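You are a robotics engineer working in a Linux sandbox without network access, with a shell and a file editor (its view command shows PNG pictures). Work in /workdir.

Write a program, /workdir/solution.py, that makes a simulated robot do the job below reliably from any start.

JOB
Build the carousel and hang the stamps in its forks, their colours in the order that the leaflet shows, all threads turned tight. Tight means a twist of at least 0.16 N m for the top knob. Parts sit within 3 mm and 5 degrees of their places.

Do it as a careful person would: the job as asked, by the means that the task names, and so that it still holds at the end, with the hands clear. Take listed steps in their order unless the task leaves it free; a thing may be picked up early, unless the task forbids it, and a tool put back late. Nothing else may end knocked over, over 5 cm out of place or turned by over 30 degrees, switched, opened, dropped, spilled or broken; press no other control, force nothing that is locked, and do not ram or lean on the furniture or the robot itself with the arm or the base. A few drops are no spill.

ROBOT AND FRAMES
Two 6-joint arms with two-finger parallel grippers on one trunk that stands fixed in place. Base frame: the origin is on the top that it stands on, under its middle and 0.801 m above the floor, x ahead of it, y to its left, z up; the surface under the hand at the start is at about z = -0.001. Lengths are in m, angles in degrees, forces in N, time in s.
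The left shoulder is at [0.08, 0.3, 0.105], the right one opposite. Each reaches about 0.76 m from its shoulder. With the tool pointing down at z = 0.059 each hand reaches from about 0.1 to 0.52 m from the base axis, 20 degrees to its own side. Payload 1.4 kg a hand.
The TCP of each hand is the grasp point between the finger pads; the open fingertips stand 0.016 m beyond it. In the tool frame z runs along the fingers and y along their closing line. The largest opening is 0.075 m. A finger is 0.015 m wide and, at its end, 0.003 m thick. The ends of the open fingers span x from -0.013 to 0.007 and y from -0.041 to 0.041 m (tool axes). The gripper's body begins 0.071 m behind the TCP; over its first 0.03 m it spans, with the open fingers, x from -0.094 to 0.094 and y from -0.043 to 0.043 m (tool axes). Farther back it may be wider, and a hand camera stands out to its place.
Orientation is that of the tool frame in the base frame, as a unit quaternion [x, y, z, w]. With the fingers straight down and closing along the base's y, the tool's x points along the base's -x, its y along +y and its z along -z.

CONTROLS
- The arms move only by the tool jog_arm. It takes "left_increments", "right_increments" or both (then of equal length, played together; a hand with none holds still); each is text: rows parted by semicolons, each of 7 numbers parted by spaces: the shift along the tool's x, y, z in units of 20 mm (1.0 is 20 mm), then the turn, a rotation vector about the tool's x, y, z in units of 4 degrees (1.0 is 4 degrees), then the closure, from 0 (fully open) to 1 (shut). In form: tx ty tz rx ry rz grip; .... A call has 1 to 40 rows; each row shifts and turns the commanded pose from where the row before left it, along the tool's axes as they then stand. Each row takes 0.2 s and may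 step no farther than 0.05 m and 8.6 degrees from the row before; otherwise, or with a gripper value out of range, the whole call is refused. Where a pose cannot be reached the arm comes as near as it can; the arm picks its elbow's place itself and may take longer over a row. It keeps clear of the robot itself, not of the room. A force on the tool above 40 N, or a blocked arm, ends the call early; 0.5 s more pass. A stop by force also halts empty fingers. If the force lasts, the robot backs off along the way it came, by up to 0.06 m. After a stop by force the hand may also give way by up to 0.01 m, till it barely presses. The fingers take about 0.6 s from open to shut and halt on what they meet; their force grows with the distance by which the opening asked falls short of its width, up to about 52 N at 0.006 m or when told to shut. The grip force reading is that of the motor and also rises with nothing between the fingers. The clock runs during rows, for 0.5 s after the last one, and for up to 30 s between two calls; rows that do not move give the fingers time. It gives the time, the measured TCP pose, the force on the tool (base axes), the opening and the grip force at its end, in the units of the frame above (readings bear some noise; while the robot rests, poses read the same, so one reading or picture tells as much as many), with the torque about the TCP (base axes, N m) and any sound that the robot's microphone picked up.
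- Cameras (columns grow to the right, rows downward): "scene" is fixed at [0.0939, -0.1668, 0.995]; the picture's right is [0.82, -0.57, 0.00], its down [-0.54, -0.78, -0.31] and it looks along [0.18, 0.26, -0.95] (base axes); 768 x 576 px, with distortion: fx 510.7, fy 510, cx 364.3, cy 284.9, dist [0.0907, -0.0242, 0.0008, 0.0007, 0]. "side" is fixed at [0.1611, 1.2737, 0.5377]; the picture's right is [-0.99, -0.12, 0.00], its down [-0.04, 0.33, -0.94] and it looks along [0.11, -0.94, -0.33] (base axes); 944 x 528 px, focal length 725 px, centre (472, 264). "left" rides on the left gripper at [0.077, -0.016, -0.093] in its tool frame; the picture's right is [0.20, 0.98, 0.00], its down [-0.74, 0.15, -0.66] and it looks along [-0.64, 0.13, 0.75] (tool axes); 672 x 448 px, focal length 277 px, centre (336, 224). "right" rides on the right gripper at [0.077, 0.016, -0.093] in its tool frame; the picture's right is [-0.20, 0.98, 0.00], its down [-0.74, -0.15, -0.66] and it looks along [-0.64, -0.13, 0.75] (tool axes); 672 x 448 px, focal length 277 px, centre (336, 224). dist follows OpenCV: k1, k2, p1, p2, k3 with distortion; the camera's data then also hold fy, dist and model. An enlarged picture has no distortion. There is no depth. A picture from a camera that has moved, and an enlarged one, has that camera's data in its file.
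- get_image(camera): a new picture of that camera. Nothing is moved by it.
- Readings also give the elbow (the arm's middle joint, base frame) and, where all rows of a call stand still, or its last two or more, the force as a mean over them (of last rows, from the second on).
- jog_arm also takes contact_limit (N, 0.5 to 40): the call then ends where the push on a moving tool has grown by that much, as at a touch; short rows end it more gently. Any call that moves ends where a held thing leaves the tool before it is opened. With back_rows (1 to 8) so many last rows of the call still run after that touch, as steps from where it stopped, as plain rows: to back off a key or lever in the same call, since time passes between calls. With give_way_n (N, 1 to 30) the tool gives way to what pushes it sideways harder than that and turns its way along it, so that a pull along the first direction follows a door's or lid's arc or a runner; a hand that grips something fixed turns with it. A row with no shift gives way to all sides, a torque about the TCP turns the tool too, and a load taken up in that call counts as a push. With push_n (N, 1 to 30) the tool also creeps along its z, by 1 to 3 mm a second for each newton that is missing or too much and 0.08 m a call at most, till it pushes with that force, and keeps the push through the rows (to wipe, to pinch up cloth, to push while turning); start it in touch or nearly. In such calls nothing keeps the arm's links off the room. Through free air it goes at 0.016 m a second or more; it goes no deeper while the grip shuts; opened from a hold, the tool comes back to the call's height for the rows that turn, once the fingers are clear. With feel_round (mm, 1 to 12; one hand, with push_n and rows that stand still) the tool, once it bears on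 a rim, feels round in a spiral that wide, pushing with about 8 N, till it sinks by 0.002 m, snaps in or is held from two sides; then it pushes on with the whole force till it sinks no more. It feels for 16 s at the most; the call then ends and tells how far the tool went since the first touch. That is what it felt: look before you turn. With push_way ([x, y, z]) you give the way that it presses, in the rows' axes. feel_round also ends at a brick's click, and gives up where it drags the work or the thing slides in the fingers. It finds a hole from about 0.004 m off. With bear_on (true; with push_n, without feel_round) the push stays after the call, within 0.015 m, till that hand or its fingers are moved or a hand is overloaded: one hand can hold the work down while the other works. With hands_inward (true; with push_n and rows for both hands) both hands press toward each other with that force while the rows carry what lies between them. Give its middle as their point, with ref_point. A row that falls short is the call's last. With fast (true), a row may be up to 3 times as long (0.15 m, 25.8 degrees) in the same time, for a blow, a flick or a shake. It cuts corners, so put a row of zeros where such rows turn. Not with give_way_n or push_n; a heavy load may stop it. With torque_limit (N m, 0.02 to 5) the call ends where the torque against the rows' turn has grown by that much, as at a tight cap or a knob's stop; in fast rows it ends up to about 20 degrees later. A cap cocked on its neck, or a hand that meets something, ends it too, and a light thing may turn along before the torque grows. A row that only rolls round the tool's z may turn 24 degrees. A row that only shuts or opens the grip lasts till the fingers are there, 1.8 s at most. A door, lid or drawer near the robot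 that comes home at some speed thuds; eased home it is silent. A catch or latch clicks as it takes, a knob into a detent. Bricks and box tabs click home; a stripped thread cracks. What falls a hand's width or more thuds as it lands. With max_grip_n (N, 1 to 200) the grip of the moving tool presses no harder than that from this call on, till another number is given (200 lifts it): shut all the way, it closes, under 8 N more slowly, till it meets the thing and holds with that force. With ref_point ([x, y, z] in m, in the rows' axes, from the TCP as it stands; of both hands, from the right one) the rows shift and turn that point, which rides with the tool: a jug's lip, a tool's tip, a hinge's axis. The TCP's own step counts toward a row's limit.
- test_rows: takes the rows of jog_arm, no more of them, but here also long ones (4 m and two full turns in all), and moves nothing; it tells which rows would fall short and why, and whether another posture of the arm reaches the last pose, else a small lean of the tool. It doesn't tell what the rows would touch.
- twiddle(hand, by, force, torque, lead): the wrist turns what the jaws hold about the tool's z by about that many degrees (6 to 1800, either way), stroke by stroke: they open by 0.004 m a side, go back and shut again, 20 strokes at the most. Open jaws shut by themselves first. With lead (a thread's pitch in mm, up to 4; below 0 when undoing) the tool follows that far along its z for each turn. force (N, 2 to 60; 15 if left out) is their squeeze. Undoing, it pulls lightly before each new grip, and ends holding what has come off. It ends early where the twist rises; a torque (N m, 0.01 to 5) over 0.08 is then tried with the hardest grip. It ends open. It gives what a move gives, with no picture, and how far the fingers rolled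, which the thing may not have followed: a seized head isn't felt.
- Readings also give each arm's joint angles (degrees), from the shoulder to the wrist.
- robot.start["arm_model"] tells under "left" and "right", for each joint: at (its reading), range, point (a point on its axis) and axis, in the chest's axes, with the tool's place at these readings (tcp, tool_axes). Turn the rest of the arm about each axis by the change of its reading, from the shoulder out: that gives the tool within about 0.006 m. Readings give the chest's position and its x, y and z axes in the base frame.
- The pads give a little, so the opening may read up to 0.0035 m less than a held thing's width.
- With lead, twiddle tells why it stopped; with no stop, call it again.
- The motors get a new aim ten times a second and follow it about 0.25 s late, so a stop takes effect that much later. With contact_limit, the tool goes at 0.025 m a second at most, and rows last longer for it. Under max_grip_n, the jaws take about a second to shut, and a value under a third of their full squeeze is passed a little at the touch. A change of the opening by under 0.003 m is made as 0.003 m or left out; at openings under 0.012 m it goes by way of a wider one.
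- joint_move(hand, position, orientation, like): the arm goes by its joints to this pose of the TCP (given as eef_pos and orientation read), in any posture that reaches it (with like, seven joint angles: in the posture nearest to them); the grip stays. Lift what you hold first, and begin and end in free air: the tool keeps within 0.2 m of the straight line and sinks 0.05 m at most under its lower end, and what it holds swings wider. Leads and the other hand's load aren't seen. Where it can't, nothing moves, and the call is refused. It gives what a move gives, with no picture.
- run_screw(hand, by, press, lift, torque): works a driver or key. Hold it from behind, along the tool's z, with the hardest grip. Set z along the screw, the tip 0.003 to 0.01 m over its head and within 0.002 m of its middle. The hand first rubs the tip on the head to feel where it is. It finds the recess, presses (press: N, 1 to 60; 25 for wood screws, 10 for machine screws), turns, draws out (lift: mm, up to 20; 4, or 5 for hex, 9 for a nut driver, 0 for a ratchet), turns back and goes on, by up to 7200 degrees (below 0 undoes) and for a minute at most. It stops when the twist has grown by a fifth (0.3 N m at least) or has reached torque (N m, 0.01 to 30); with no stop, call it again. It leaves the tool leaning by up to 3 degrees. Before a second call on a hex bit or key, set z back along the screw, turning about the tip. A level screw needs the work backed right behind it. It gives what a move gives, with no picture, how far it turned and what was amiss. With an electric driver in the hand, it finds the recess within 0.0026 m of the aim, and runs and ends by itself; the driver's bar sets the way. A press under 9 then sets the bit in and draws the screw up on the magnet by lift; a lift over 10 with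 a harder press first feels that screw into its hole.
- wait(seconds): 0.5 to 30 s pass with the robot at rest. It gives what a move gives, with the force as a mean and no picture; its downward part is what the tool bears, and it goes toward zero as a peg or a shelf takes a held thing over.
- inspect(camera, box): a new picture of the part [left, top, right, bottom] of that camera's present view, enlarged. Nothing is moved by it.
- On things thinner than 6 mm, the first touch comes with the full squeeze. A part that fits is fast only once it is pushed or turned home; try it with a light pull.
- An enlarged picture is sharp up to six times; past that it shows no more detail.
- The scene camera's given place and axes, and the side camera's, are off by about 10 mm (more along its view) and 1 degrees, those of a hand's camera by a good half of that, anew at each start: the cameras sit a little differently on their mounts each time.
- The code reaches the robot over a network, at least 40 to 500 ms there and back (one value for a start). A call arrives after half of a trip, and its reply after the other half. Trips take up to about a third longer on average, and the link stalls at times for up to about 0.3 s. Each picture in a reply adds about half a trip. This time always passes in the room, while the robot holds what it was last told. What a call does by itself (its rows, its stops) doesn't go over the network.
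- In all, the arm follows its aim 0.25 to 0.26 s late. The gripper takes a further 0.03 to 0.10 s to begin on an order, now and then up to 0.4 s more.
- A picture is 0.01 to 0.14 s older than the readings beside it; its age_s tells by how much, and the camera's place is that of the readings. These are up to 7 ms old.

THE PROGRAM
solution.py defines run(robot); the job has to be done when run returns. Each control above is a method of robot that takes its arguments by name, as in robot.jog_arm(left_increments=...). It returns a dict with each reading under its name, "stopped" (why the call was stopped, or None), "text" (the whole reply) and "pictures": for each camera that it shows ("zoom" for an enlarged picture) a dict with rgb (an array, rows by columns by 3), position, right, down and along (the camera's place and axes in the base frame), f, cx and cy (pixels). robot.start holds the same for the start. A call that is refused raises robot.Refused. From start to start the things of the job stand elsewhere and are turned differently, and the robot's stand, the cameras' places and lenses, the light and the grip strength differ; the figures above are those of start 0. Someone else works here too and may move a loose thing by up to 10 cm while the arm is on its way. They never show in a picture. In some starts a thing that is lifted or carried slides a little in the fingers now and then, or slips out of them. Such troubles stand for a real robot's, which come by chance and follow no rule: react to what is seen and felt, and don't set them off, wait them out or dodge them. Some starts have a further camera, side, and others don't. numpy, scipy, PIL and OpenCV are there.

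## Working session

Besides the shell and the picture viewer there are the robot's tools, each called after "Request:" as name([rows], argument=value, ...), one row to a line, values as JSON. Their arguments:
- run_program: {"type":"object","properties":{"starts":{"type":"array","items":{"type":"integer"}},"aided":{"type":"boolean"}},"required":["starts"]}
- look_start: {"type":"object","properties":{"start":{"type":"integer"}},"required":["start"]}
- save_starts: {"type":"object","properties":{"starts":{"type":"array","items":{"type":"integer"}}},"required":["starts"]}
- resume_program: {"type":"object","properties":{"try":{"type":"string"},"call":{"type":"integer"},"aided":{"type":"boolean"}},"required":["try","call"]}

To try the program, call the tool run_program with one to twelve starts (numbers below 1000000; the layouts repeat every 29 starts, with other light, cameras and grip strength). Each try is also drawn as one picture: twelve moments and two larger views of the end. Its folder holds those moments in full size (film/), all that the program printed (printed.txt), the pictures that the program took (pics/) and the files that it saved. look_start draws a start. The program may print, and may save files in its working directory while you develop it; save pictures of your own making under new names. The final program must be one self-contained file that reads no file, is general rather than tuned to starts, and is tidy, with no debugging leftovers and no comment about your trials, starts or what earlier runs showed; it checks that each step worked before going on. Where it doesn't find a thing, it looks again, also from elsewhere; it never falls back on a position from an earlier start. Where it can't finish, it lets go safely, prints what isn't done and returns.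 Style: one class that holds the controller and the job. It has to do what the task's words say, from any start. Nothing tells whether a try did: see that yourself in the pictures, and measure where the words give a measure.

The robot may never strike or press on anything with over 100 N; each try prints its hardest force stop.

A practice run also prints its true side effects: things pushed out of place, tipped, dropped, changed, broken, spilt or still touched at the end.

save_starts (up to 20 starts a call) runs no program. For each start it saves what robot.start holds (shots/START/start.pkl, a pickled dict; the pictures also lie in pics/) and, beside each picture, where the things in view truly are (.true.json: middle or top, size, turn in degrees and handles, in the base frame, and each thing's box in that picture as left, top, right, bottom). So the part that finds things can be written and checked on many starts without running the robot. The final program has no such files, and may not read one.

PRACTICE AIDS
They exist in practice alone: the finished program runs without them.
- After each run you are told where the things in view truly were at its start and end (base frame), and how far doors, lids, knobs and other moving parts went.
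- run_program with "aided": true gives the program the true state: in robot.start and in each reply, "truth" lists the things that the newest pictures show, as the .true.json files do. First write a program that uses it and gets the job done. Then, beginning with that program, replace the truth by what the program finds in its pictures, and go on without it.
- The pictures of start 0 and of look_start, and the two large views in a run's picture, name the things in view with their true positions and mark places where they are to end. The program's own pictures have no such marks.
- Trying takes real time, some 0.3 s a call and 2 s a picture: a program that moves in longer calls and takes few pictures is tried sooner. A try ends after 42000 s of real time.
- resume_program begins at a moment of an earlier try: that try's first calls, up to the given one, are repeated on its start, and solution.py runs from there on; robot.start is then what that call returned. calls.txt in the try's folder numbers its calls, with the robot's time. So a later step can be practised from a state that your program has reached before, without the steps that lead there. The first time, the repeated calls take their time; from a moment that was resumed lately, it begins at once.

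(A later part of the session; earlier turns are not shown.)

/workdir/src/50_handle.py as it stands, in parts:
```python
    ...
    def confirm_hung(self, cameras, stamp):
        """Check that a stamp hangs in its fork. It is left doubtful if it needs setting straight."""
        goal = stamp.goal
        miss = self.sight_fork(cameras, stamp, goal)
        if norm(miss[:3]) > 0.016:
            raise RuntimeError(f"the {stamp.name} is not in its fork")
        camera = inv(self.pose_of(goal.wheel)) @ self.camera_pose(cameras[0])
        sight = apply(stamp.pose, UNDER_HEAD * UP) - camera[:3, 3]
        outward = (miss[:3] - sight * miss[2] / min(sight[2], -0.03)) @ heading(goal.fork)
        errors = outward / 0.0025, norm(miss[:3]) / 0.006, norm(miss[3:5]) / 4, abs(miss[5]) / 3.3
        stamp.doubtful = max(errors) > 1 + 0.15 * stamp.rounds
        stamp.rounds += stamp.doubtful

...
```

```bash
cd /workdir && sed -i 's|errors = outward / 0.0025, |errors = outward / 0.0019, |' src/50_handle.py && cat src/00_head.py src/10_shapes.py
```

```text
"""Build the stamp carousel and hang the stamps in the order that the leaflet shows.

The program calibrates its cameras and arms against each other, finds the parts
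with the scene camera, reads the leaflet and then takes the leaflet's steps in
order. Every grasp and every fit is guided and checked by matching the parts'
outlines in the pictures of the two hand cameras.

Lengths are in metres and angles in degrees; the shapes are drawn in millimetres.
A pose is a 4 x 4 matrix in the base frame.
"""
import re
from collections import Counter
from contextlib import contextmanager, suppress
from functools import lru_cache, partial
from itertools import combinations, product
from types import SimpleNamespace as Record

import cv2
import numpy as np
from numpy.linalg import inv, norm
from scipy.optimize import linear_sum_assignment
from scipy.sparse.csgraph import dijkstra
from scipy.spatial import ConvexHull, cKDTree
from scipy.spatial.distance import cdist
from scipy.spatial.transform import Rotation

MM = 0.001
X, Y, UP = np.eye(3)

# The robot.
SIDE = {"left": 1, "right": -1}
OTHER = {"left": "right", "right": "left"}
JOINT_RANGE = np.array([[-148, 148], [-88, 118], [28, 175], [-88, 88], [2, 178], [-118, 118]])
UPPER_ARM, FOREARM, FOREARM_BEND, WRIST = 0.264, 0.2523, 13.76, 0.0741
TOOL_SIDE, TOOL_LENGTH = 0.044, 0.1663
STIFFNESS = np.array([5, 5, 5, 0.24, 0.24, 0.24])  # N m for each degree
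FULL_OPENING, IDLE_OPENING = 0.075, 0.046
SPREAD, NARROW, RELEASE = 0.016, 0.01, 0.009
FINGERTIPS = np.array([0.002, 0, 0.012])
SCENE_DOUBT = [0.012] * 3 + [1] * 3
HAND_DOUBT = [0.006] * 3 + [0.6] * 3 + [1, 1, 1, 3, 3, 3] + [0.004] * 3 + [0.3] * 3
SAG = [0, 1, 0, 0, 0, 0]
JOINT_PLAY = [0.07, 0.07, 0.07, 0.12, 0.12, 0.2]
VIEW_DOUBT = [0.0015] * 3 + [0.25] * 3
PARKING = ((132, 0.45, 0.22, 30), (80, 0.33, 0.22, 28))
CARRYING = (62, 0.33, 0.22, 28)
OUTLOOKS = ((0.2, 0.19, 14), (0.22, 0.28, 36))
MARGIN, FINGER_LEEWAY = 0.015, 0.004
BLOCKING_FORCE = 22  # N
WAYPOINTS = ((0.2, 0.2, 25), (0.24, 0.3, 48), (0.3, 0.34, 62))

# The kit.
BOARD, PEGS = 0.008, 0.026
BOSS, SHOULDER, ROD_TOP = 0.022, 0.194, 0.207
TUBE, HUB, PLATE = 0.068, 0.018, 0.0026
UNDER_HEAD, WHEEL_ROOM = 0.0484, 0.102
ROCKING, RIGHTING = 2.2, 15
TIGHT = 0.16  # N m
PARTS = [("large wheel", "bottle green"), ("small wheel", "bottle green"), ("tube", "steel"),
         ("tube", "steel"), ("knob", "black")]
STACK = {"tube": TUBE, "large wheel": HUB, "small wheel": HUB, "knob": 0}
STEPS = (["tube", "large wheel"] + ["large stamp"] * 6 + ["tube", "small wheel", "knob"]
         + ["small stamp"] * 4)
FORKS = {"large wheel": 6, "small wheel": 4}
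FORK_RADIUS = {"large wheel": 0.072, "small wheel": 0.041}
STAMP_PAINTS = {"red": (165, 56, 48), "orange": (205, 112, 48), "yellow": (208, 172, 56),
                "green": (70, 122, 72), "blue": (60, 90, 142), "black": (48, 45, 43),
                "white": (212, 204, 198), "purple": (100, 72, 124), "teal": (62, 130, 130),
                "pink": (210, 142, 152)}
PAINTS = {**STAMP_PAINTS, "bottle green": (45, 62, 48), "steel": (140, 138, 138)}
GREYS = ("black", "white", "steel")
WOOD, PAPER = (180, 150, 112), (215, 212, 196)

# For each kind of thing: the turn after which it looks the same, the height and radius of the
# spot by which it is first noticed, and the ways in which it lies when it has fallen over.
KINDS = {
    "foot": Record(period=0, spot=0.012, radius=0.05, sure=0.47, falls=[]),
    "tube": Record(period=0, spot=0.065, radius=0.008, sure=0.5, falls=[(X, 90)]),
    "knob": Record(period=0, spot=0.022, radius=0.015, sure=0.62, falls=[(X, 71), (X, 90), (X, 180)]),
    "large wheel": Record(period=60, spot=0.009, radius=0.045, sure=0.55, falls=[]),
    "small wheel": Record(period=90, spot=0.009, radius=0.045, sure=0.55, falls=[]),
    "large stamp": Record(period=180, spot=0.057, radius=0.012, sure=0.5, falls=[(X, 88), (Y, 100)]),
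    "small stamp": Record(period=180, spot=0.057, radius=0.012, sure=0.5, falls=[(X, 88), (Y, 92.5)]),
}

# How each kind is held: the height on it and its width there, the place of that point in the
# tool's frame, and the tool's tilts, the best first.
STEEP, SHALLOW = (14, 0, -14), (0, 0, 0.008)
GRIPS = {
    "foot": Record(height=0.17, width=0.008, point=(-0.003, 0, 0), tilts=(42, 35, 50, 28)),
    "tube": Record(height=0.057, width=0.018, point=(0, 0, 0.004), tilts=(57, 50, 42, 28)),
    "knob": Record(height=0.023, width=0.0296, point=(-0.001, 0, 0.004), tilts=(40, 30, 47)),
    "large wheel": Record(height=0.0145, width=0.024, point=(0.001, 0, 0.007), tilts=(42, 35, 28)),
    "small wheel": Record(height=0.0145, width=0.024, point=(0.001, 0, 0.007), tilts=(35, 42, 28)),
    "large stamp": Record(height=0.0595, width=0.024, point=SHALLOW, tilts=(28, 38, 48)),
    "small stamp": Record(height=0.0595, width=0.024, point=SHALLOW, tilts=(38, 28, 48)),
}
OTHER_HEIGHTS = {"tube": [0.04], "large stamp": [0.056, 0.01], "small stamp": [0.056, 0.01]}
LYING_TILTS = (-27, 40, -23, 32, -14, 14, 0)
LYING_TURNS = (0, 12, -12, 24, -24, 36, -36, 48, -48)
WIGGLES = ((-0.7, 0), (-1.5, 0), (-1.1, 0.7), (-1.1, -0.7), (0.3, 0), (-2.3, 0), (-2, 0.8), (-2, -0.8),
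           (-0.1, 1), (-0.1, -1), (-1.1, 1.6), (-1.1, -1.6), (-3.2, 0), (1.3, 0))
GRASP_PLAY = [0.006] * 3 + [6] * 3
RAISED, SEATED = 0.009, -0.001
PATIENCE = 16

# The pictures.
FAINT_EDGE, EDGE_DOUBT = 0.025, 0.00015
DIRECTIONS = 12
SEEN, CLEARLY_SEEN = 0.42, 0.62
DEPTHS, SLIDES = (0, -0.006, 0.006), (0.006, 0.012, 0.018)
MATCH_DOUBT = [0.0001] * 3 + [0.1] * 3
PLAY_ON_ROD = [0.0002] * 3 + [1, 1, 100]
RESTING = [0.006] * 3 + [0.7, 0.7, 6]


# ---------------------------------------------------------------------- poses

def unit(v):
    v = np.asarray(v, float)
    return v / np.maximum(norm(v, axis=-1, keepdims=True), 1e-12)


def wrap(angle, period=360):
    return (angle + period / 2) % period - period / 2


def bearing(v):
    return np.degrees(np.arctan2(v[1], v[0]))


def heading(angle):
    return np.array([np.cos(np.radians(angle)), np.sin(np.radians(angle)), 0])


def shift(v):
    pose = np.eye(4)
    pose[:3, 3] = v
    return pose


def turn(axis, angle, about=(0, 0, 0)):
    """A turn about an axis through a point."""
    pose = np.eye(4)
    pose[:3, :3] = cv2.Rodrigues(unit(axis) * np.radians(angle))[0]
    pose[:3, 3] = about - pose[:3, :3] @ about
    return pose


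def apply(pose, points):
    return np.asarray(points) @ pose[:3, :3].T + pose[:3, 3]


def nudge(pose, step):
    """The pose shifted by step[:3] and turned on the spot by the rotation vector step[3:]."""
    return shift(step[:3]) @ turn(step[3:], norm(step[3:]), pose[:3, 3]) @ pose


def offset(pose, goal):
    """The step by which nudge takes the pose to the goal."""
    spin = Rotation.from_matrix(goal[:3, :3] @ pose[:3, :3].T).as_rotvec(degrees=True)
    return np.r_[goal[:3, 3] - pose[:3, 3], spin]


def leverage(arm):
    """The matrix that turns a small step of a body into that of a point so far from it."""
    matrix = np.eye(6)
    matrix[:3, 3:] = np.radians(np.cross(np.eye(3), arm)).T
    return matrix


def lean(pose):
    return np.degrees(np.arccos(np.clip(pose[2, 2], -1, 1)))


def is_lying(pose):
    return 40 < lean(pose) < 140


def is_aslant(pose):
    return 4 < lean(pose) < 176


def upright(pose):
    """The pose turned by the shortest way till its z points up."""
    return turn(np.cross(pose[:3, 2], UP), lean(pose), pose[:3, 3]) @ pose


def tool_pose(point, facing, tilt, roll=0):
    """The tool at a point, facing a bearing, its fingers raised by tilt from straight down."""
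    return shift(point) @ turn(UP, facing) @ turn(Y, 180 - tilt) @ turn(UP, roll)


def withdrawn(tool, back, up):
    """The tool, or each of an array of tools, moved level against the way it faces, and up."""
    moved = tool.copy()
    moved[..., :3, 3] += back * unit(np.cross(UP, tool[..., :3, 1])) + up * UP
    return moved


def obliqueness(tools, entries):
    """The cost of tools that do not face the way in from a level entry, and so see it badly."""
    ways = unit(entries * (1, 1, 0))
    aslant = norm(ways, axis=-1) - (unit(np.cross(UP, tools[..., :3, 1])) * ways).sum(-1)
    return np.where(aslant < 1.2, 4 * aslant + 10 * aslant ** 2, np.inf)


def table_goal(pose, cost, back=0.01):
    return Record(pose=pose, cost=cost, spin=0, entry=0.04 * UP, exit=(back, 0.04))


def picking_path(tool):
    """The tool's poses for a grasp: hovering over all that stands, before the thing and at it."""
    before = tool @ shift(-0.024 * UP)
    return [shift(np.clip(0.14 - before[2, 3], 0.01, 0.06) * UP) @ before, before, tool]


# ----------------------------------------------------------------- kinematics

def arm_base(hand):
    return np.array([0.06, 0.3 * SIDE[hand], 0.105])


def arm_frames(hand, joints):
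    """The frame at each joint, with the tool's pose last, and the joints' axes."""
    side, pose, frames, axes = SIDE[hand], shift(arm_base(hand)), [], []
    links = [(-side * UP, 0.02 * X), (Y, UPPER_ARM * UP),
             (Y, apply(turn(Y, -FOREARM_BEND), FOREARM * UP)), (Y, WRIST * UP),
             (-side * X, 0 * X), (-side * UP, TOOL_SIDE * X + TOOL_LENGTH * UP)]
    for (axis, link), angle in zip(links, joints - np.array([0, 0, 0, 0, 90, 0])):
        pose = pose @ turn(axis, angle)
        frames.append(pose)
        axes.append(pose[:3, :3] @ axis)
        pose = pose @ shift(link)
    return np.array(frames + [pose]), np.array(axes)


def arm_joints(hand, pose):
    """The six joint angles that bring the tool to a pose, or to each of an array of poses."""
    side = SIDE[hand]
    wrist = (shift(-arm_base(hand)) @ pose @ (-TOOL_SIDE, 0, -TOOL_LENGTH, 1)).T
    swing = np.arctan2(wrist[1], wrist[0])
    x, y, up = np.swapaxes(pose.T[:3, :3], 0, 1)
    out, left = x * np.cos(swing) + y * np.sin(swing), y * np.cos(swing) - x * np.sin(swing)
    pitch, yaw = np.arctan2(out[2], -up[2]), np.arcsin(np.clip(left[2], -1, 1))
    reach = np.hypot(wrist[0], wrist[1]) - 0.02 - WRIST * np.sin(pitch)
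    height = wrist[2] + WRIST * np.cos(pitch)
    fold = (reach ** 2 + height ** 2 - UPPER_ARM ** 2 - FOREARM ** 2) / (2 * UPPER_ARM * FOREARM)
    bend = np.arccos(np.clip(fold, -1, 1))
    shoulder = np.arctan2(reach, height) - np.arctan2(FOREARM * np.sin(bend),
                                                      UPPER_ARM + FOREARM * np.cos(bend))
    elbow = bend + np.radians(FOREARM_BEND)
    back = -out * np.cos(pitch) - up * np.sin(pitch)
    return wrap(np.degrees([-side * swing, shoulder, elbow, np.pi - pitch - shoulder - elbow,
                            np.pi / 2 + side * yaw, side * np.arctan2(back[1], back[0])])).T


def joint_margin(joints):
    return np.minimum(joints - JOINT_RANGE[:, 0], JOINT_RANGE[:, 1] - joints).min(-1)


def strain(joints, leeway=0):
    """How awkward a posture is; without bound where it is out of the joints' range."""
    margin = np.minimum(joint_margin(joints), (joints[..., 2] - JOINT_RANGE[2, 0]) / 2.5) + leeway
    terms = [np.maximum(joints[..., 1] - 15, 0) / 25, (joints[..., 4] - 90) / 60, joints[..., 5] / 100,
             np.maximum(14 - margin, 0) / 6]
    return np.where(margin > 5, np.square(terms).sum(0), np.inf)


def posture(hand, outward, reach, height, tilt):
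    """The joints with the arm swung outward by an angle and the tool so far out, up and tilted."""
    way = outward * SIDE[hand]
    place = arm_base(hand) * (1, 1, 0) + reach * heading(way) + height * UP
    return arm_joints(hand, tool_pose(place, way, tilt))


def parked(hand):
    return posture(hand, *PARKING[0])


def pressing(hand, joints, force):
    """The aim at which the soft joints stay in a posture and press straight down with a force."""
    frames, axes = arm_frames(hand, joints)
    return joints - force * np.cross(axes, frames[-1, :3, 3] - frames[:6, :3, 3])[:, 2] / STIFFNESS


def travel(start, end):
    """About how far the hand moves from one posture to another."""
    return norm(np.radians(end - start) * (0.35, 0.4, 0.35, 0.25, 0.17, 0.12), axis=-1)


def steps_through(hand, postures):
    """The tool's steps, each in its own axes, from posture to posture."""
    poses = [arm_frames(hand, joints)[0][-1] for joints in postures]
    return np.array([offset(np.eye(4), inv(a) @ b) for a, b in zip(poses, poses[1:])])


def increments(hand, steps, opening):
    """The steps as the argument that jog_arm and test_rows take."""
    rows = [(*step[:3] / 0.02, *step[3:] / 4, 1 - opening / FULL_OPENING) for step in steps]
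    return {hand + "_increments": "; ".join(" ".join(f"{value:.5f}" for value in row) for row in rows)}


# --------------------------------------------------------------------- shapes

def lathe(*profile, sides=32):
    """The corners of a round solid, from pairs of radius and height."""
    ring = np.array([heading(angle) for angle in np.arange(sides) * 360 / sides])
    return np.vstack([radius * ring + height * UP for radius, height in profile])


def prism(corners, low, high):
    return np.array([(x, y, z) for x, y in corners for z in (low, high)], float)


def block(xs, ys, zs):
    return np.array(list(product(xs, ys, zs)), float)


def wheel_solids(name):
    yield lathe((12, 0), (12, 18)), True
    yield lathe((4.3, 17), (4.3, 18.15)), False
    r = FORK_RADIUS[name] / MM
    fork = [block((9, r - 11), (-5, 5), (0.3, 2.6)), block((r - 12, r - 5.7), (-11, 11), (0.3, 2.6))]
    tine = prism([(r - 7, 5.5), (r + 12, 5.5), (r + 16, 9.5), (r + 16, 11), (r - 7, 11)], 0.3, 2.6)
    lip = block((r + 12, r + 16), (8, 11), (2, 4.6))
    fork += [part * (1, side, 1) for part in (tine, lip) for side in (1, -1)]
    for index, corners in product(range(FORKS[name]), fork):
        yield apply(turn(UP, index * 360 / FORKS[name]), corners), True


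def solids_of(kind):
    """The convex solids of a kind of body, and whether each has its colour.

    The kinds 1 and -1 are the two fingers. The sheen is a tube that lies on the work top, which
    its flanks mirror. The column is the foot with both tubes on it, and the sweep is
    the room that the finished carousel takes.
    """
    if kind in FORKS:
        return list(wheel_solids(kind))
    if kind == "foot":
        return [(lathe((60, 0), (60, 6), (20, 15), sides=64), True),
                (lathe((20, 14.5), (12, 22)), True),
                (lathe((4, 20), (4, 194.3)), False),
                (lathe((3.75, 194), (3.75, 205.6), (2.5, 207)), False)]
    if kind == "column":
        return solids_of("foot") + [(lathe((9, 22), (9, 176)), False)]
    if kind == "sweep":
        return [(lathe((90, 40), (90, 112), (55, 200), (15, 228)), False)]
    if kind in ("tube", "sheen"):
        return [(lathe((9, 0), (9, 68), sides=32 if kind == "tube" else 72), True),
                (lathe((4.3, -0.15), (4.3, 68.15)), False)]
    if kind == "knob":
        return [(lathe((9, 0), (9, 15)), True),
                (lathe((9.3, 14.3), (14.8, 17), (14.8, 28), (9, 33)), True)]
    if kind in (1, -1):
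        return finger_solids(kind, 0)
    if kind == "open jaws":
        return finger_solids(1, 37.5) + finger_solids(-1, 37.5)
    if kind == "palm":
        return [(block((-92, 5), (-43, 43), (-92, -61)), False),
                (lathe((29, -200), (29, -90), sides=12) - 44 * X, False)]
    half = {"large stamp": 19.9, "small stamp": 13.9}[kind]
    return [(block((1 - half, half - 1), (-9, 9), (0, 4)), False),
            (block((-half, half), (-9.9, 9.9), (3, 17)), False),
            (lathe((6.5, 17.15), (4.5, 21.7), sides=20), True),
            (lathe((4.5, 20), (4.5, 49), sides=20), True),
            (lathe((11.2, 48.4), (11.9, 52.7), (11.9, 62), (8.5, 66.8), (4.5, 68), sides=24), True)]


def finger_solids(side, gap):
    """One finger in the tool's frame, its pad so far from the middle."""
    tip = [(-4, 0, 13.7), (6.9, 0, 13.7), (-4, 2.2, 13.7), (6.9, 2.2, 13.7)]
    knuckle = [(-32.6, 0.7, -14.3), (6.7, 0.7, -14.3), (-32.6, 7, -14.3), (6.7, 7.5, -14.3)]
    middle = [(-46, 1, -26), (6.6, 1, -26), (-46, 11, -26), (6.6, 12, -26)]
    root = [(-93, 1.5, -42), (-93, 12, -42), (-93, 1.5, -62), (-93, 24, -62),
            (6.4, 1.8, -62), (6.4, 24, -54), (6.4, 24, -62)]
    return [((corners + gap * Y) * (1, side, 1), False)
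            for corners in (tip + knuckle, knuckle + middle, middle + root)]


def hull_edges(hull):
    """Short pieces of a solid's edges: middle, run and the normals of the two faces."""
    pieces = []
    for face, corner in product(range(len(hull.simplices)), range(3)):
        other = hull.neighbors[face, corner]
        normals = hull.equations[[face, other], :3]
        if other > face and normals[0] @ normals[1] < 0.99999:
            start, end = hull.points[np.delete(hull.simplices[face], corner)]
            count = int(np.ceil(norm(end - start) / (1.5 * MM)))
            run = (end - start) / count
            pieces += [(start + run * (k + 0.5), run, *normals) for k in range(count)]
    return np.array(pieces)


def hull_skin(hull):
    """Points spread over a solid's faces, with their normals."""
    faces = hull.points[hull.simplices]
    areas = norm(np.cross(faces[:, 1] - faces[:, 0], faces[:, 2] - faces[:, 0]), axis=1) / 2
    chosen = spread_over(areas, int(areas.sum() / (2 * MM) ** 2) + 1)
    mix = np.random.default_rng(0).dirichlet((1, 1, 1), len(chosen))
    return np.stack([(faces[chosen] * mix[:, :, None]).sum(1), hull.equations[chosen, :3]], 1)


def spread_over(weights, count):
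    """So many indices, each as often as its weight asks."""
    total = np.cumsum(weights)
    return np.searchsorted(total, (np.arange(count) + 0.5) * total[-1] / count)


def thinned(points, spacing):
    return points[np.unique(np.round(points / spacing), axis=0, return_index=True)[1]]


@lru_cache(maxsize=None)
def shape_of(kind):
    """The solids, edges, painted skin and point cloud of a kind of body."""
    drawn = solids_of(kind)
    hulls = [ConvexHull(corners * MM) for corners, _ in drawn]
    solids = [Record(planes=np.unique(hull.equations.round(6), axis=0), middle=hull.points.mean(0),
                     size=norm(hull.points - hull.points.mean(0), axis=1).max()) for hull in hulls]

    def exposed(samples, own):
        for solid in solids:
            if solid is not own:
                depth = (samples[:, 0] @ solid.planes[:, :3].T + solid.planes[:, 3]).max(1)
                samples = samples[depth > 0.1 * MM]
        return samples

    edges = np.vstack([exposed(hull_edges(hull), own) for hull, own in zip(hulls, solids)])
    skins = [exposed(hull_skin(hull), own) for hull, own in zip(hulls, solids)]
    skin = np.vstack(skins)
    painted = np.repeat([coloured for _, coloured in drawn], [len(part) for part in skins])
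    cloud = thinned(np.vstack([edges[:, 0], skin[:, 0]]), 3 * MM)
    middle = (cloud.min(0) + cloud.max(0)) / 2
    return Record(solids=solids, edges=edges, skin=skin[painted], cloud=cloud, middle=middle,
                  size=norm(cloud - middle, axis=1).max(),
                  sharp=(edges[:, 2] * edges[:, 3]).sum(1) < 0.5)


def guise(kind, pose):
    """The kind of body as which a loose thing shows."""
    return "sheen" if kind == "tube" and is_lying(pose) else kind


def span(kind, grasp):
    """How far apart the fingers have to be to pass a thing that lies so in the tool's frame."""
    x, y, z = apply(grasp, shape_of(kind).cloud).T
    return 2 * np.abs(y[(z < 0.014) & (x < 0.009) & (x > z - 0.02)]).max()


def grips_for(kind, pose):
    """The grips for a thing that stands or lies so: the usual one, then those for cramped places."""
    usual = GRIPS[kind]
    if not is_lying(pose):
        return [Record(height=usual.height, width=usual.width, point=point, tilts=tilts, spread=spread)
                for point, tilts, spread in ((usual.point, (*usual.tilts, *STEEP), SPREAD),
                                             (0.0095 * UP, (*usual.tilts, 21, 56, *STEEP), NARROW))]
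    cloud, across = shape_of(kind).cloud, unit(np.cross(pose[:3, 2], UP)) @ pose[:3, :3]
    return [Record(height=height, width=np.ptp(cloud[np.abs(cloud[:, 2] - height) < 0.003] @ across),
                   point=SHALLOW, tilts=LYING_TILTS, spread=spread)
            for height in [usual.height] + OTHER_HEIGHTS.get(kind, []) for spread in (SPREAD, NARROW)]


def grasps_for(kind, pose, grip):
    """The ways to take a grip: cost, opening, the tool's pose and the thing's pose in the tool."""
    poses, ways = [pose] + [pose @ turn(X, 180, TUBE / 2 * UP)] * (kind == "tube"), []
    for pose in poses if is_lying(pose) else [min(poses, key=lean)]:
        facings, slant = [(0, facing) for facing in range(0, 360, 10)], np.eye(4)
        if is_lying(pose):
            facings = [(abs(angle) / 5, bearing(pose[:3, 2]) + end + angle)
                       for end in (0, 180) for angle in LYING_TURNS]
        elif kind in FORKS:
            spoke, period = bearing(-pose[:3, 0]), KINDS[kind].period
            facings = [(max(24 - abs(wrap(facing - spoke, period)), 0) / 5, facing)
                       for _, facing in facings]
            slant = turn(np.cross(UP, pose[:3, 2]), wrap(lean(pose), 180))
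        handle = shift(apply(pose, grip.height * UP)) @ slant
        for (cost, facing), (rank, tilt) in product(facings, enumerate(grip.tilts)):
            tool = handle @ tool_pose(0, facing, tilt) @ inv(shift(grip.point))
            excess = max(span(kind, inv(tool) @ pose) - grip.width, 0) * is_lying(pose)
            opening = grip.width + grip.spread + 0.8 * excess
            if excess < 1.5 * grip.spread and opening < FULL_OPENING:
                ways.append((cost + 0.7 * rank + excess / 0.003, opening, tool, inv(tool) @ pose))
    return ways


def gripper_bodies(tool, opening):
    """The palm and the fingers, as pairs of kind and pose."""
    return [("palm", tool)] + [(side, tool @ shift(side * opening / 2 * Y)) for side in (1, -1)]


def hidden(points, eye, kind, pose, margin):
    """Which of the points a body, grown by the margin, hides from the eye."""
    points, eye = apply(inv(pose), points), apply(inv(pose), eye)
    rays, covered = unit(points - eye), np.zeros(len(points), bool)
    for solid in shape_of(kind).solids:
        way = solid.middle - eye
        near = ~covered & (way @ way - (rays @ way) ** 2 < (solid.size + abs(margin)) ** 2)
        if near.any():
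            here = points[near] @ solid.planes[:, :3].T + solid.planes[:, 3] - margin
            there = solid.planes[:, :3] @ eye + solid.planes[:, 3] - margin
            crossing = here / (here - there + 1e-15)
            covered[near] = (np.where(here > there, crossing, 0).max(1)
                             < np.where(here < there, crossing, 1).min(1))
    return covered
```

```bash
cd /workdir && cat src/60_job.py
```

```text
    # --------------------------------------------------------------------- the job

    def prepare(self):
        """Calibrate, read the leaflet and find the kit."""
        points = self.calibrate()
        self.machines = machines_in(self.look("scene", 0.4 * X, 0.7))
        self.order = self.read_leaflet(points)
        for wheel, colours in self.order.items():
            for colour in colours:
                self.new_thing(wheel.replace("wheel", "stamp"), colour)
        for kind, paint in PARTS:
            self.new_thing(kind, paint)
        self.take_stock()

    def shows(self, view, thing):
        """Whether a view shows a thing where it is believed to be; None if that place is hidden."""
        match = self.match(view, thing)
        painted = has_its_paint(view, thing, match.pose, self.screens(view, thing))
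        return painted and bool(match.score > SEEN)

    def find_turn(self, view, wheel):
        """Turn the belief about a wheel till it, with its stamps, agrees best with a view."""
        def merit(angle):
            with self.supposing(wheel, self.foot, self.pose_of(wheel) @ turn(UP, angle)):
                guesses = [(thing, *rough_match(view, thing.kind, self.pose_of(thing), (), 0.004))
                           for thing in [wheel] + self.held_by(wheel)]
            return 0.1 * (abs(angle) < 20) + sum(score * (1 + bool(has_its_paint(view, thing, pose)))
                                                 for thing, score, pose in guesses)

        wheel.pose = upright(wheel.pose) @ turn(UP, max(range(-180, 180, 3), key=merit))

    def review_carousel(self):
        """Find the carousel and the turn of its wheels anew. Return what seems gone from it."""
        wheels = [thing for thing in self.fitted() if thing.kind in FORKS]
        for _ in range(2):
            middle = apply(self.foot.pose, 0.1 * UP)
            view = self.look("scene", middle, 0.125)
            for wheel in wheels:
                self.find_turn(view, wheel)
            seen = self.measure(["scene"], None, [self.foot] + wheels, middle, 0.125)
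            if seen or not self.find(self.foot, self.tiles()):
                break
            self.foot.pose = shift(self.foot.pose[:3, 3] * (1, 1, 0))
        return [thing for thing in self.fitted() if (thing.doubtful and not self.shows(view, thing))
                or ("stamp" in thing.kind and self.shows(view, thing) is False)]

    def outlooks(self):
        """Sets of views of the work top: the scene camera's, then those of the hands' cameras."""
        for berth in PARKING:
            self.park(berth)
            yield self.tiles()
        for hand, outward in product(SIDE, (55, 20, -15, -50)):
            self.rest(OTHER[hand])
            postures = [posture(hand, outward, *shape) for shape in OUTLOOKS]
            joints = next((joints for joints in postures if self.route(hand, joints)
                           and self.clearance(hand, joints, self.obstacles(hand)) > 0.03), None)
            if joints is not None and not self.load(hand):
                self.go(hand, joints, FULL_OPENING)
                base, way = arm_base(hand) * (1, 1, 0), heading(outward * SIDE[hand])
                yield [self.look(hand, base + reach * way, 0.15) for reach in (0.2, 0.33, 0.48)]

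    def take_stock(self):
        """Find the carousel and all loose things anew.

        A thing that is hidden counts as being where it was last seen, unless it was missed there.
        """
        self.park()
        before = {thing.number: thing.pose for thing in self.known()
                  if not (thing.holder or thing.misses) and thing.pose[2, 3] < BOARD + PEGS}
        sought = self.loose() + self.review_carousel()
        for thing in self.loose():
            thing.pose = None
        for views in self.outlooks():
            sought = [thing for thing in sought if not self.find(thing, views)]
            for thing in list(sought):
                pose = before.get(thing.number)
                if pose is not None and self.allows(thing, apply(pose, KINDS[thing.kind].spot * UP)):
                    thing.pose = pose
                    sought.remove(thing)
            if views[0].camera == "scene":
                self.note_pegs(views)
            if all(thing.holder and not thing.doubtful for thing in sought):
                break
        for thing in sought:
            thing.misses = thing.misses[-1:]
        self.unseen, self.floor, self.caution = sought, PEGS, 0
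        self.unchecked = sorted(self.known(), key=lambda thing: not is_lying(thing.pose))

    def steps_left(self):
        steps = list(STEPS)
        for thing in self.fitted():
            steps.remove(thing.kind)
        return steps

    def fit_one(self, kind):
        """Take the next action that brings a thing of a kind nearer to its place."""
        things = [thing for thing in self.known() if thing.kind == kind and thing not in self.fitted()]
        loads = list(filter(None, map(self.load, SIDE)))
        if not things:
            raise RuntimeError(f"a {kind} is nowhere to be seen")
        plans = [self.plan(thing, self.goals(thing)) for thing in loads or things if thing in things]
        plan = min(filter(None, plans), key=lambda plan: plan.cost, default=None)
        if plan is None:
            moved = any(self.set_aside(thing, thing in things) for thing in loads or things)
            if not (moved or any(map(self.make_room, loads or things))):
                raise RuntimeError(f"the {things[0].name} cannot be brought to its place")
        elif plan.goal.spin:
            if not self.spin_wheel(plan.goal.wheel, plan.goal.spin):
                raise RuntimeError(f"the {plan.goal.wheel.name} cannot be turned")
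        elif not loads:
            self.pick(plan)
        elif kind in STACK:
            self.slide_on(plan.thing, plan.goal)
        else:
            self.hang(plan.thing, plan.goal)

    def settle_doubt(self, thing):
        """Look again at a part on the rod, or set a hanging stamp straight."""
        if thing.kind in STACK:
            for hand in SIDE:
                self.watch(hand, self.rod_top())
            self.confirm_on_rod(list(SIDE), thing)
        else:
            self.straighten(thing)

    def tidy_up(self):
        """Move a thing that lies, is cramped or would get out of reach. Tell whether there was one."""
        while self.unchecked and not any(map(self.load, SIDE)):
            thing = self.unchecked.pop(0)
            if thing.holder or thing.kind in FORKS or thing.moves > 3:
                continue
            if thing is self.foot:
                if len(self.fitted()) < 2 and self.headroom(thing.pose[:3, 3]) < WHEEL_ROOM:
                    thing.moves += 1
                    self.shift_foot()
                    return True
            elif is_lying(thing.pose) or not self.stays_in_reach(thing):
                thing.moves += 1
                if self.set_aside(thing):
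                    self.unchecked.insert(0, thing)
                    return True
        return False

    def act(self):
        """Take the next action. Tell whether there was anything left to do."""
        doubtful = [thing for thing in self.fitted() if thing.doubtful]
        step = next(iter(self.steps_left()), "")
        if not self.order:
            self.prepare()
        elif doubtful:
            self.settle_doubt(doubtful[0])
        elif self.part("knob") in self.fitted() and not self.tight:
            self.screw_down()
        elif self.stirred and self.inspections < 2 and "stamp" not in step:
            self.inspect_stamps()
        elif not step:
            return False
        elif not self.tidy_up():
            self.fit_one(step)
        return True

    def build(self):
        """Work through the leaflet's steps. Take stock after any trouble, and at the end."""
        actions, unsure = Counter(), False
        while max(actions.values(), default=0) < PATIENCE:
            actions[len(self.steps_left())] += 1
            try:
                if unsure and self.order:
                    self.take_stock()
                busy = self.act()
                if unsure and not busy:
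                    return
                unsure = not busy
            except self.troubles as trouble:
                print(f"Looking again: {trouble}.")
                unsure = True
                for arm in self.arms.values():
                    arm.setbacks.append(arm.errand)

    def finish(self):
        """Put down what is still held, move the hands clear and tell what is not done."""
        for hand in SIDE:
            with suppress(*self.troubles):
                if self.load(hand):
                    self.set_aside(self.load(hand))
            with suppress(*self.troubles):
                self.rest(hand)
        undone = [f"{count} x {kind} not fitted" for kind, count in Counter(self.steps_left()).items()]
        undone += [f"the {thing.name} is not surely in its place" for thing in self.fitted()
                   if thing.doubtful or thing in self.unseen]
        undone += ["the knob is not tight"] * (not self.tight)
        print("Not done: " + "; ".join(undone) + "." if undone else "The carousel is built and filled.")


def run(robot):
    builder = CarouselBuilder(robot)
    builder.build()
    builder.finish()
```

```bash
cd /workdir && sed -n 1,350p src/50_handle.py
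```

```text
    # ------------------------------------------------------------------- planning

    def stack_height(self):
        return BOSS + sum(STACK[thing.kind] for thing in self.held_by(self.foot))

    def rod_goals(self, thing):
        """Where a part may be let go on the rod: as low as the gripper's body allows."""
        height, period = self.stack_height(), KINDS[thing.kind].period or 10
        falls = [ROD_TOP - 0.004 - height] if thing.kind == "knob" else np.arange(0.001, 0.056, 0.006)
        first = bearing(self.foot.pose[:3, 3] - arm_base("left")) + period / 2
        return [Record(pose=shift(self.foot.pose[:3, 3] + (height + fall) * UP) @ turn(UP, first + yaw),
                       cost=fall / 0.01 + abs(wrap(yaw, period)) / 10, spin=0,
                       entry=(ROD_TOP + 0.018 - height - fall) * UP, exit=(0.06, 0.005))
                for yaw in range(0, 360, 10) for fall in falls if height + fall < ROD_TOP - 0.003]

    def fork_goals(self, stamp):
        """Where a stamp may be hung, each with the spin that its wheel needs beforehand."""
        wheel = self.part(stamp.kind.replace("stamp", "wheel"))
        colours, period = self.order[wheel.kind], KINDS[wheel.kind].period
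        forks, spins, goals = range(0, 360, period), [0], []
        for other in self.held_by(wheel):
            steps = colours.index(stamp.paint) - colours.index(other.paint)
            forks, spins = [other.goal.fork + steps * period], range(-150, 181, 30)
        bother = 30 if in_hand(stamp) else 4
        for fork, spin, side in product(forks, spins, (90, -90)):
            seat = shift(FORK_RADIUS[wheel.kind] * heading(fork) + (PLATE - UNDER_HEAD) * UP)
            seat = seat @ turn(UP, fork + side)
            frame = upright(self.pose_of(wheel)) @ turn(UP, spin)
            goals.append(Record(pose=frame @ seat, cost=bother * bool(spin) + abs(spin) / 50, spin=spin,
                                entry=0.034 * frame[:3, :3] @ heading(fork) + RAISED * UP,
                                exit=(0.025, 0.03), wheel=wheel, fork=fork, seat=seat))
        return goals

    def goals(self, thing):
        return self.rod_goals(thing) if thing.kind in STACK else self.fork_goals(thing)

    def plan(self, thing, goals, any_grip=True):
        """The best hand, grasp and goal for bringing a thing to one of the goals, or None."""
        if in_hand(thing):
            as_held = 0, 0, self.tool(thing.holder), thing.pose
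            return self.plan_with(thing, goals, thing.grip, [as_held])
        pose = self.pose_of(thing)
        plans = (self.plan_with(thing, goals, grip, grasps_for(thing.kind, pose, grip))
                 for grip in grips_for(thing.kind, pose)[:None if any_grip and not thing.holder else 1])
        return next(filter(None, plans), None)

    def plan_with(self, thing, goals, grip, ways):
        """The cheapest way to take a grip and reach a goal with room all round, or None."""
        @lru_cache(maxsize=None)
        def obstacles(hand, spin):
            body = goals[0].wheel if spin else self.foot
            with self.supposing(body, body.holder, self.pose_of(body) @ turn(UP, spin)):
                return self.obstacles(hand, [thing], True)

        @lru_cache(maxsize=None)
        def crowding(hand, joints, opening, spin, grasp):
            load = grasp is not None and Record(kind=thing.kind, pose=grasps[grasp])
            gap = self.clearance(hand, np.array(joints), obstacles(hand, spin), opening, load)
            return (max(0.018 - gap, 0) / 0.007) ** 2 if gap > (0.003 if held else 0.0055) else np.inf

        held, best = in_hand(thing), Record(cost=np.inf)
        reaches = lru_cache(maxsize=None)(self.reaches)
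        grasp_costs, openings, tools, grasps = map(np.array, zip(*ways))
        taking = np.array([picking_path(tool) for tool in tools])
        seats = np.array([goal.pose for goal in goals]) @ inv(grasps)[:, None]
        entries = np.array([shift(goal.entry) for goal in goals])
        placing = np.stack([seats, entries @ seats, withdrawn(seats, *goals[0].exit)], 2)
        goal_costs = obliqueness(seats, entries[:, :3, 3]) + [goal.cost for goal in goals]
        for hand in [thing.holder] if held else [hand for hand in SIDE if not self.load(hand)]:
            take, place = self.joints_for(hand, taking), self.joints_for(hand, placing)
            costs = (strain(place, 4 * held) + self.dislike(hand, place)).max(-1) + goal_costs
            if not held:
                costs += (grasp_costs + (strain(take) + self.dislike(hand, take)).max(-1))[:, None]
            for i, j in zip(*np.unravel_index(np.argsort(costs, axis=None), costs.shape)):
                cost = costs[i, j]
                if cost >= best.cost:
                    break
                approach = [] if held else take[i]
                checks = [(joints, openings[i], 0, None) for joints in approach]
                checks += [(joints, grip.width + RELEASE, goals[j].spin, grasp)
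                           for joints, grasp in zip(place[i, j], (None, i, None))]
                for joints, *state in checks:
                    if cost < best.cost:
                        cost += crowding(hand, tuple(joints.round(1)), *state)
                lowest_first = [*approach[::-1], place[i, j, 0]]
                if cost < best.cost and all(reaches(hand, tuple(joints)) for joints in lowest_first):
                    best = Record(cost=cost, hand=hand, thing=thing, tool=tools[i], grasp=grasps[i],
                                  grip=grip, opening=openings[i], goal=goals[j])
        return best if best.cost < np.inf else None

    # -------------------------------------------------------------------- picking

    def see(self, hand, thing):
        """Measure a thing with a hand's camera. Tell whether it was there."""
        shape = shape_of(thing.kind)
        point = apply(self.pose_of(thing), shape.middle)
        return bool(self.measure([hand], thing, [], point, min(shape.size + 0.018, 0.075)))

    def pick(self, plan, lift=0.04):
        """Take a thing as planned and lift it, unless it turns out to stand on its other end."""
        hand, thing, arm, grip = plan.hand, plan.thing, self.arms[plan.hand], plan.grip
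        thing.grip = grip
        self.rest(OTHER[hand])
        self.go(hand, self.joints_for(hand, picking_path(plan.tool)[0]), plan.opening)
        self.put(thing, thing.holder, plan.tool @ plan.grasp)
        spot = apply(self.pose_of(thing), grip.height * UP)
        for stage in (1, 2):
            if not self.see(hand, thing):
                thing.misses.append(apply(self.pose_of(thing), KINDS[thing.kind].spot * UP))
                raise RuntimeError(f"the {thing.name} is not where it was")
            if lean(inv(plan.tool @ plan.grasp) @ self.pose_of(thing)) > 90:
                return
            path = picking_path(shift(apply(self.pose_of(thing), grip.height * UP) - spot) @ plan.tool)
            arm.way_out = path[stage - 1::-1]
            if not self.steer(hand, path[stage], slack=3 - stage):
                raise RuntimeError(f"the hand met something on its way to the {thing.name}")
        self.set_opening(hand, 0)
        if not self.holds(hand, thing):
            self.set_opening(hand, plan.opening)
            raise RuntimeError(f"the fingers missed the {thing.name}")
        self.put(thing, hand, self.pose_of(thing))
        thing.misses, arm.way_out = [], [shift(lift * UP) @ path[2]]
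        self.back_out(hand)
        if not self.see(hand, thing):
            raise RuntimeError(f"the {thing.name} lies askew in the fingers")

    def let_go(self, hand, goal):
        self.release(hand)
        self.arms[hand].way_out = [withdrawn(self.tool(hand), *goal.exit)]
        with suppress(RuntimeError):
            self.back_out(hand)

    @contextmanager
    def placing(self, thing, goal):
        """Carry a thing to a goal's entry. Let go at the end, also if it slipped in by itself."""
        hand, grasp = thing.holder, thing.pose
        self.rest(OTHER[hand])
        self.go(hand, self.joints_for(hand, shift(goal.entry) @ goal.pose @ inv(grasp)))
        self.see(hand, thing)
        if norm(offset(grasp, thing.pose) / GRASP_PLAY) > 1 and not self.plan(thing, [goal]):
            raise RuntimeError(f"the {thing.name} has shifted in the fingers")
        try:
            yield hand
        except RuntimeError:
            if self.load(hand):
                raise
        self.let_go(hand, goal)

    # ------------------------------------------------------------ parts on the rod

    def rod_top(self):
        return apply(self.foot.pose, ROD_TOP * UP)

    def watch(self, hand, point):
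        """Bring a free hand's camera to where it sees a point from nearby."""
        outward = SIDE[hand] * bearing(point - arm_base(hand))
        obstacles, distance, choices = self.obstacles(hand), norm((point - arm_base(hand))[:2]), []
        gaps, asides, tilts = (0.15, 0.19, 0.23, 0.11), (0, 15, -15, 30, -30, 42), (48, 40, 56)
        for gap, aside, tilt in product(gaps, asides, tilts):
            joints = posture(hand, outward + aside, max(distance - gap, 0.15), point[2] + 0.035, tilt)
            room = self.clearance(hand, joints, obstacles, FULL_OPENING)
            if joint_margin(joints) > 4 and room > 0.02:
                faults = np.abs([gap - 0.16, aside, tilt - 47, max(0.04 - room, 0)])
                cost = sum(faults / (0.03, 20, 20, 0.004)) + self.dislike(hand, joints)
                choices.append((cost, tuple(joints)))
        for _, joints in sorted(choices)[:6]:
            with suppress(RuntimeError):
                return self.go(hand, np.array(joints), FULL_OPENING)

    def on_axis(self, thing, height):
        """The tool's pose that holds its load on the rod's axis at a height."""
        on_foot = upright(inv(self.foot.pose) @ self.pose_of(thing))
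        on_foot[:3, 3] = height * UP
        return self.foot.pose @ on_foot @ inv(thing.pose)

    def sight_rod(self, hand, thing):
        """Measure a held part against the rod's top, and return its pose in the foot's frame."""
        below = self.held_by(self.foot) if thing.kind == "knob" else []
        parts = [self.foot] + [other for other in below if other.kind == "small wheel"]
        seen = self.measure([hand, OTHER[hand]], thing, parts, self.rod_top(), 0.055)
        if thing not in seen or len(seen) < 2:
            raise RuntimeError(f"the {thing.name} is not seen at the rod")
        return inv(self.foot.pose) @ self.pose_of(thing)

    def centre_over_rod(self, hand, thing):
        """Bring a held part's bore right over the rod's top."""
        for number in range(8):
            seen = self.sight_rod(hand, thing)
            if number and norm(seen[:2, 3]) < (0.7 + 0.1 * number) * MM and lean(seen) < 1.2:
                return
            self.steer(hand, self.on_axis(thing, ROD_TOP + 0.005), 0.003)
        raise RuntimeError(f"the {thing.name} does not come to rest over the rod")

    def let_down(self, hand, thing, low, stride):
        """Lower a part along the rod. Where it catches, lift it and try a little to one side."""
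        high, left = self.height_of(thing), self.tool(hand)[:3, 1]
        for ahead, aside in WIGGLES:
            wiggle = shift((aside * left + ahead * np.cross(left, UP)) * MM)
            for height in np.linspace(high, low, int(abs(high - low) / stride) + 2):
                went = self.glide(hand, wiggle @ self.on_axis(thing, height), stride / 2)
                if not went or self.height_of(thing) > height + 0.0025 + stride / 6:
                    high = self.height_of(thing) + 0.005
                    break
            else:
                return True
        return False

    def slide_on(self, thing, goal):
        """Put a held part over the rod and let it down to its place."""
        low = (goal.pose - self.foot.pose)[2, 3]
        with self.placing(thing, goal) as hand:
            self.watch(OTHER[hand], self.rod_top())
            self.centre_over_rod(hand, thing)
            self.arms[hand].way_out = [shift(0.012 * UP) @ self.tool(hand)]
            self.let_down(hand, thing, max(low, ROD_TOP - 0.008), 0.0035)
            seen = self.sight_rod(hand, thing)
            if seen[2, 3] > max(low, ROD_TOP - 0.006) + 0.003 or norm(seen[:2, 3]) > 0.0025:
                raise RuntimeError(f"the {thing.name} did not go over the rod")
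            for height, stride in ((SHOULDER - 0.006, 0.0035), (low, 0.015)):
                if low < ROD_TOP - 0.008 and not self.let_down(hand, thing, max(low, height), stride):
                    if self.height_of(thing) > min(low + 0.02, SHOULDER - 0.004):
                        raise RuntimeError(f"the {thing.name} sticks on the rod")
        self.put_on_rod(thing, ROD_TOP - 0.005 if thing.kind == "knob" else self.stack_height())
        self.confirm_on_rod([hand, OTHER[hand]], thing)

    def put_on_rod(self, thing, height):
        self.put(thing, self.foot, upright(self.pose_of(thing)))
        thing.pose[:3, 3] = height * UP

    def confirm_on_rod(self, cameras, thing):
        """Check that one of the cameras sees a part on the rod where it is believed to sit."""
        height, thing.doubtful = thing.pose[2, 3], True
        for camera in cameras:
            view = self.look(camera, apply(self.pose_of(thing), STACK[thing.kind] * UP), 0.055)
            match = self.match(view, thing)
            if match.score > 0.52 and norm(match.step[:3]) < 0.009 and lean(match.pose) < 6:
                self.put(thing, self.foot, match.pose)
                self.put_on_rod(thing, height)
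                thing.doubtful = False
                return
        raise RuntimeError(f"the {thing.name} is not in its place")

    # ------------------------------------------------------------------- the knob

    def at_knob(self, facing, tilt, up=0):
        point = apply(self.pose_of(self.part("knob")), (GRIPS["knob"].height + up) * UP)
        return tool_pose(point, facing, tilt) @ inv(shift(GRIPS["knob"].point))

    def best_stroke(self):
        """The hand, the tilt and the clockwise facings of the longest stroke on the knob."""
        strokes = []
        for hand, tilt in product(SIDE, (28, 34, 40, 46)):
            obstacles = self.obstacles(hand, [self.part("knob")], True)
            middle, facings = bearing(self.foot.pose[:3, 3] - arm_base(hand)), set()
            for way in (1, -1):
                for facing in middle + way * np.arange(0, 61, 7.5):
                    joints, above = (self.joints_for(hand, self.at_knob(facing, tilt, up))
                                     for up in (0, 0.03))
                    if (min(joint_margin(joints), joint_margin(above) + 5) < 8
                            or self.clearance(hand, joints, obstacles, 0.04) < 0.012):
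                        break
                    facings.add(facing)
            reach = norm(self.foot.pose[:3, 3] - arm_base(hand))
            strokes.append((len(facings) - tilt / 20 - 5 * reach, hand, tilt, sorted(facings)[::-1]))
        _, hand, tilt, facings = max(strokes)
        if len(facings) < 5:
            raise RuntimeError("the knob cannot be reached for turning")
        return hand, tilt, facings

    def thread_left(self, hand):
        """Measure the carousel's place, and how high the knob still stands over the small wheel."""
        knob, wheel = self.part("knob"), self.part("small wheel")
        seen = self.measure([hand], knob, [wheel], apply(self.foot.pose, 0.195 * UP), 0.055)
        self.put_on_rod(knob, knob.pose[2, 3])
        if len(seen) < 2:
            raise RuntimeError("the knob is not seen on the rod")
        return knob.pose[2, 3] - self.stack_height()

    def stroke(self, hand, tilt, facings, push, rows):
        """Grip the knob and turn it, pressing down so that the foot stays put.

        Return the twists that were read, one for every so many rows.
        """
        knob, twists = self.part("knob"), []
        self.steer(hand, self.at_knob(facings[0], tilt), slack=1.4)
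        self.set_opening(hand, 0)
        gripped = self.holds(hand, knob)
        postures = [self.joints_for(hand, self.at_knob(facing, tilt)) for facing in facings]
        if gripped:
            aims = [pressing(hand, joints, push) for joints in postures]
            self.play(hand, aims[:1], 0.005)
            for first in range(1, len(aims), rows):
                self.play(hand, aims[first:first + rows], 0.06)
                twists.append(self.reply[hand + "_torque"][2])
            self.play(hand, postures[-1:], 0.005)
        self.set_opening(hand, IDLE_OPENING)
        if not gripped:
            raise RuntimeError("the fingers missed the knob")
        return twists

    def screw_down(self):
        """Turn the knob home, stroke by stroke, till it takes well over the twist asked for."""
        hand, tilt, facings = self.best_stroke()
        arm, running = self.arms[hand], []
        self.rest(OTHER[hand])
        self.go(hand, self.joints_for(hand, self.at_knob(facings[0], tilt, 0.03)))
        arm.way_out = [self.tool(hand)]
        for _ in range(70):
            left, friction = self.thread_left(hand), np.percentile(running or [0], 40)
            if len(running) > 3 and running[-1] > friction + 0.75 * TIGHT:
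                slowly = np.linspace(facings[0], facings[0] - 18, 7)
                twist = np.median(self.stroke(hand, tilt, slowly, 11, 1)[2:]) - friction
                self.glide(hand, self.at_knob(facings[0], tilt))
                if twist > 1.6 * TIGHT:
                    self.tight = min(left, self.thread_left(hand)) < 0.002
                    break
            running += self.stroke(hand, tilt, facings, 6, len(facings) if left > 0.0015 else 4)
            way_back = [self.joints_for(hand, self.at_knob(facing, tilt)) for facing in facings[::-1]]
            self.play(hand, way_back, 0.06)
        self.back_out(hand)
        if not self.tight:
            raise RuntimeError("the knob does not go tight")

    # ------------------------------------------------------------------ the stamps

    def at_fork(self, stamp, goal, out, up):
        """The tool's pose that holds a stamp so far outside and above its seat."""
        wheel = self.pose_of(goal.wheel)
        head = upright(wheel @ goal.seat @ shift(UNDER_HEAD * UP))
        away = out * unit(wheel[:3, :3] @ heading(goal.fork) * (1, 1, 0)) + up * UP
        return shift(away) @ head @ shift(-UNDER_HEAD * UP) @ inv(stamp.pose)

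    def sight_fork(self, cameras, stamp, goal):
        """Measure a stamp against its wheel, and return the step from its seat to where it is."""
        head = shift(UNDER_HEAD * UP)
        point = (apply(self.pose_of(stamp), 0.036 * UP) * 2 + self.pose_of(goal.wheel)[:3, 3]) / 3
        if len(self.measure(cameras, stamp, [goal.wheel], point, 0.07)) < 2:
            raise RuntimeError(f"the {stamp.name} is not seen at the {goal.wheel.name}")
        return offset(goal.seat @ head, inv(self.pose_of(goal.wheel)) @ self.pose_of(stamp) @ head)

    def lower_into_fork(self, hand, stamp, goal):
        self.arms[hand].way_out = [self.at_fork(stamp, goal, out, RAISED) for out in (0, 0.034)]
        self.sight_fork([hand], stamp, goal)
        self.steer(hand, self.at_fork(stamp, goal, SEATED, 0.003), 0.003)
        self.glide(hand, self.at_fork(stamp, goal, SEATED, 0.0005), 0.002)

    def put_in_fork(self, stamp, goal):
        self.put(stamp, goal.wheel, self.pose_of(stamp))
        stamp.goal, stamp.doubtful = goal, True
```

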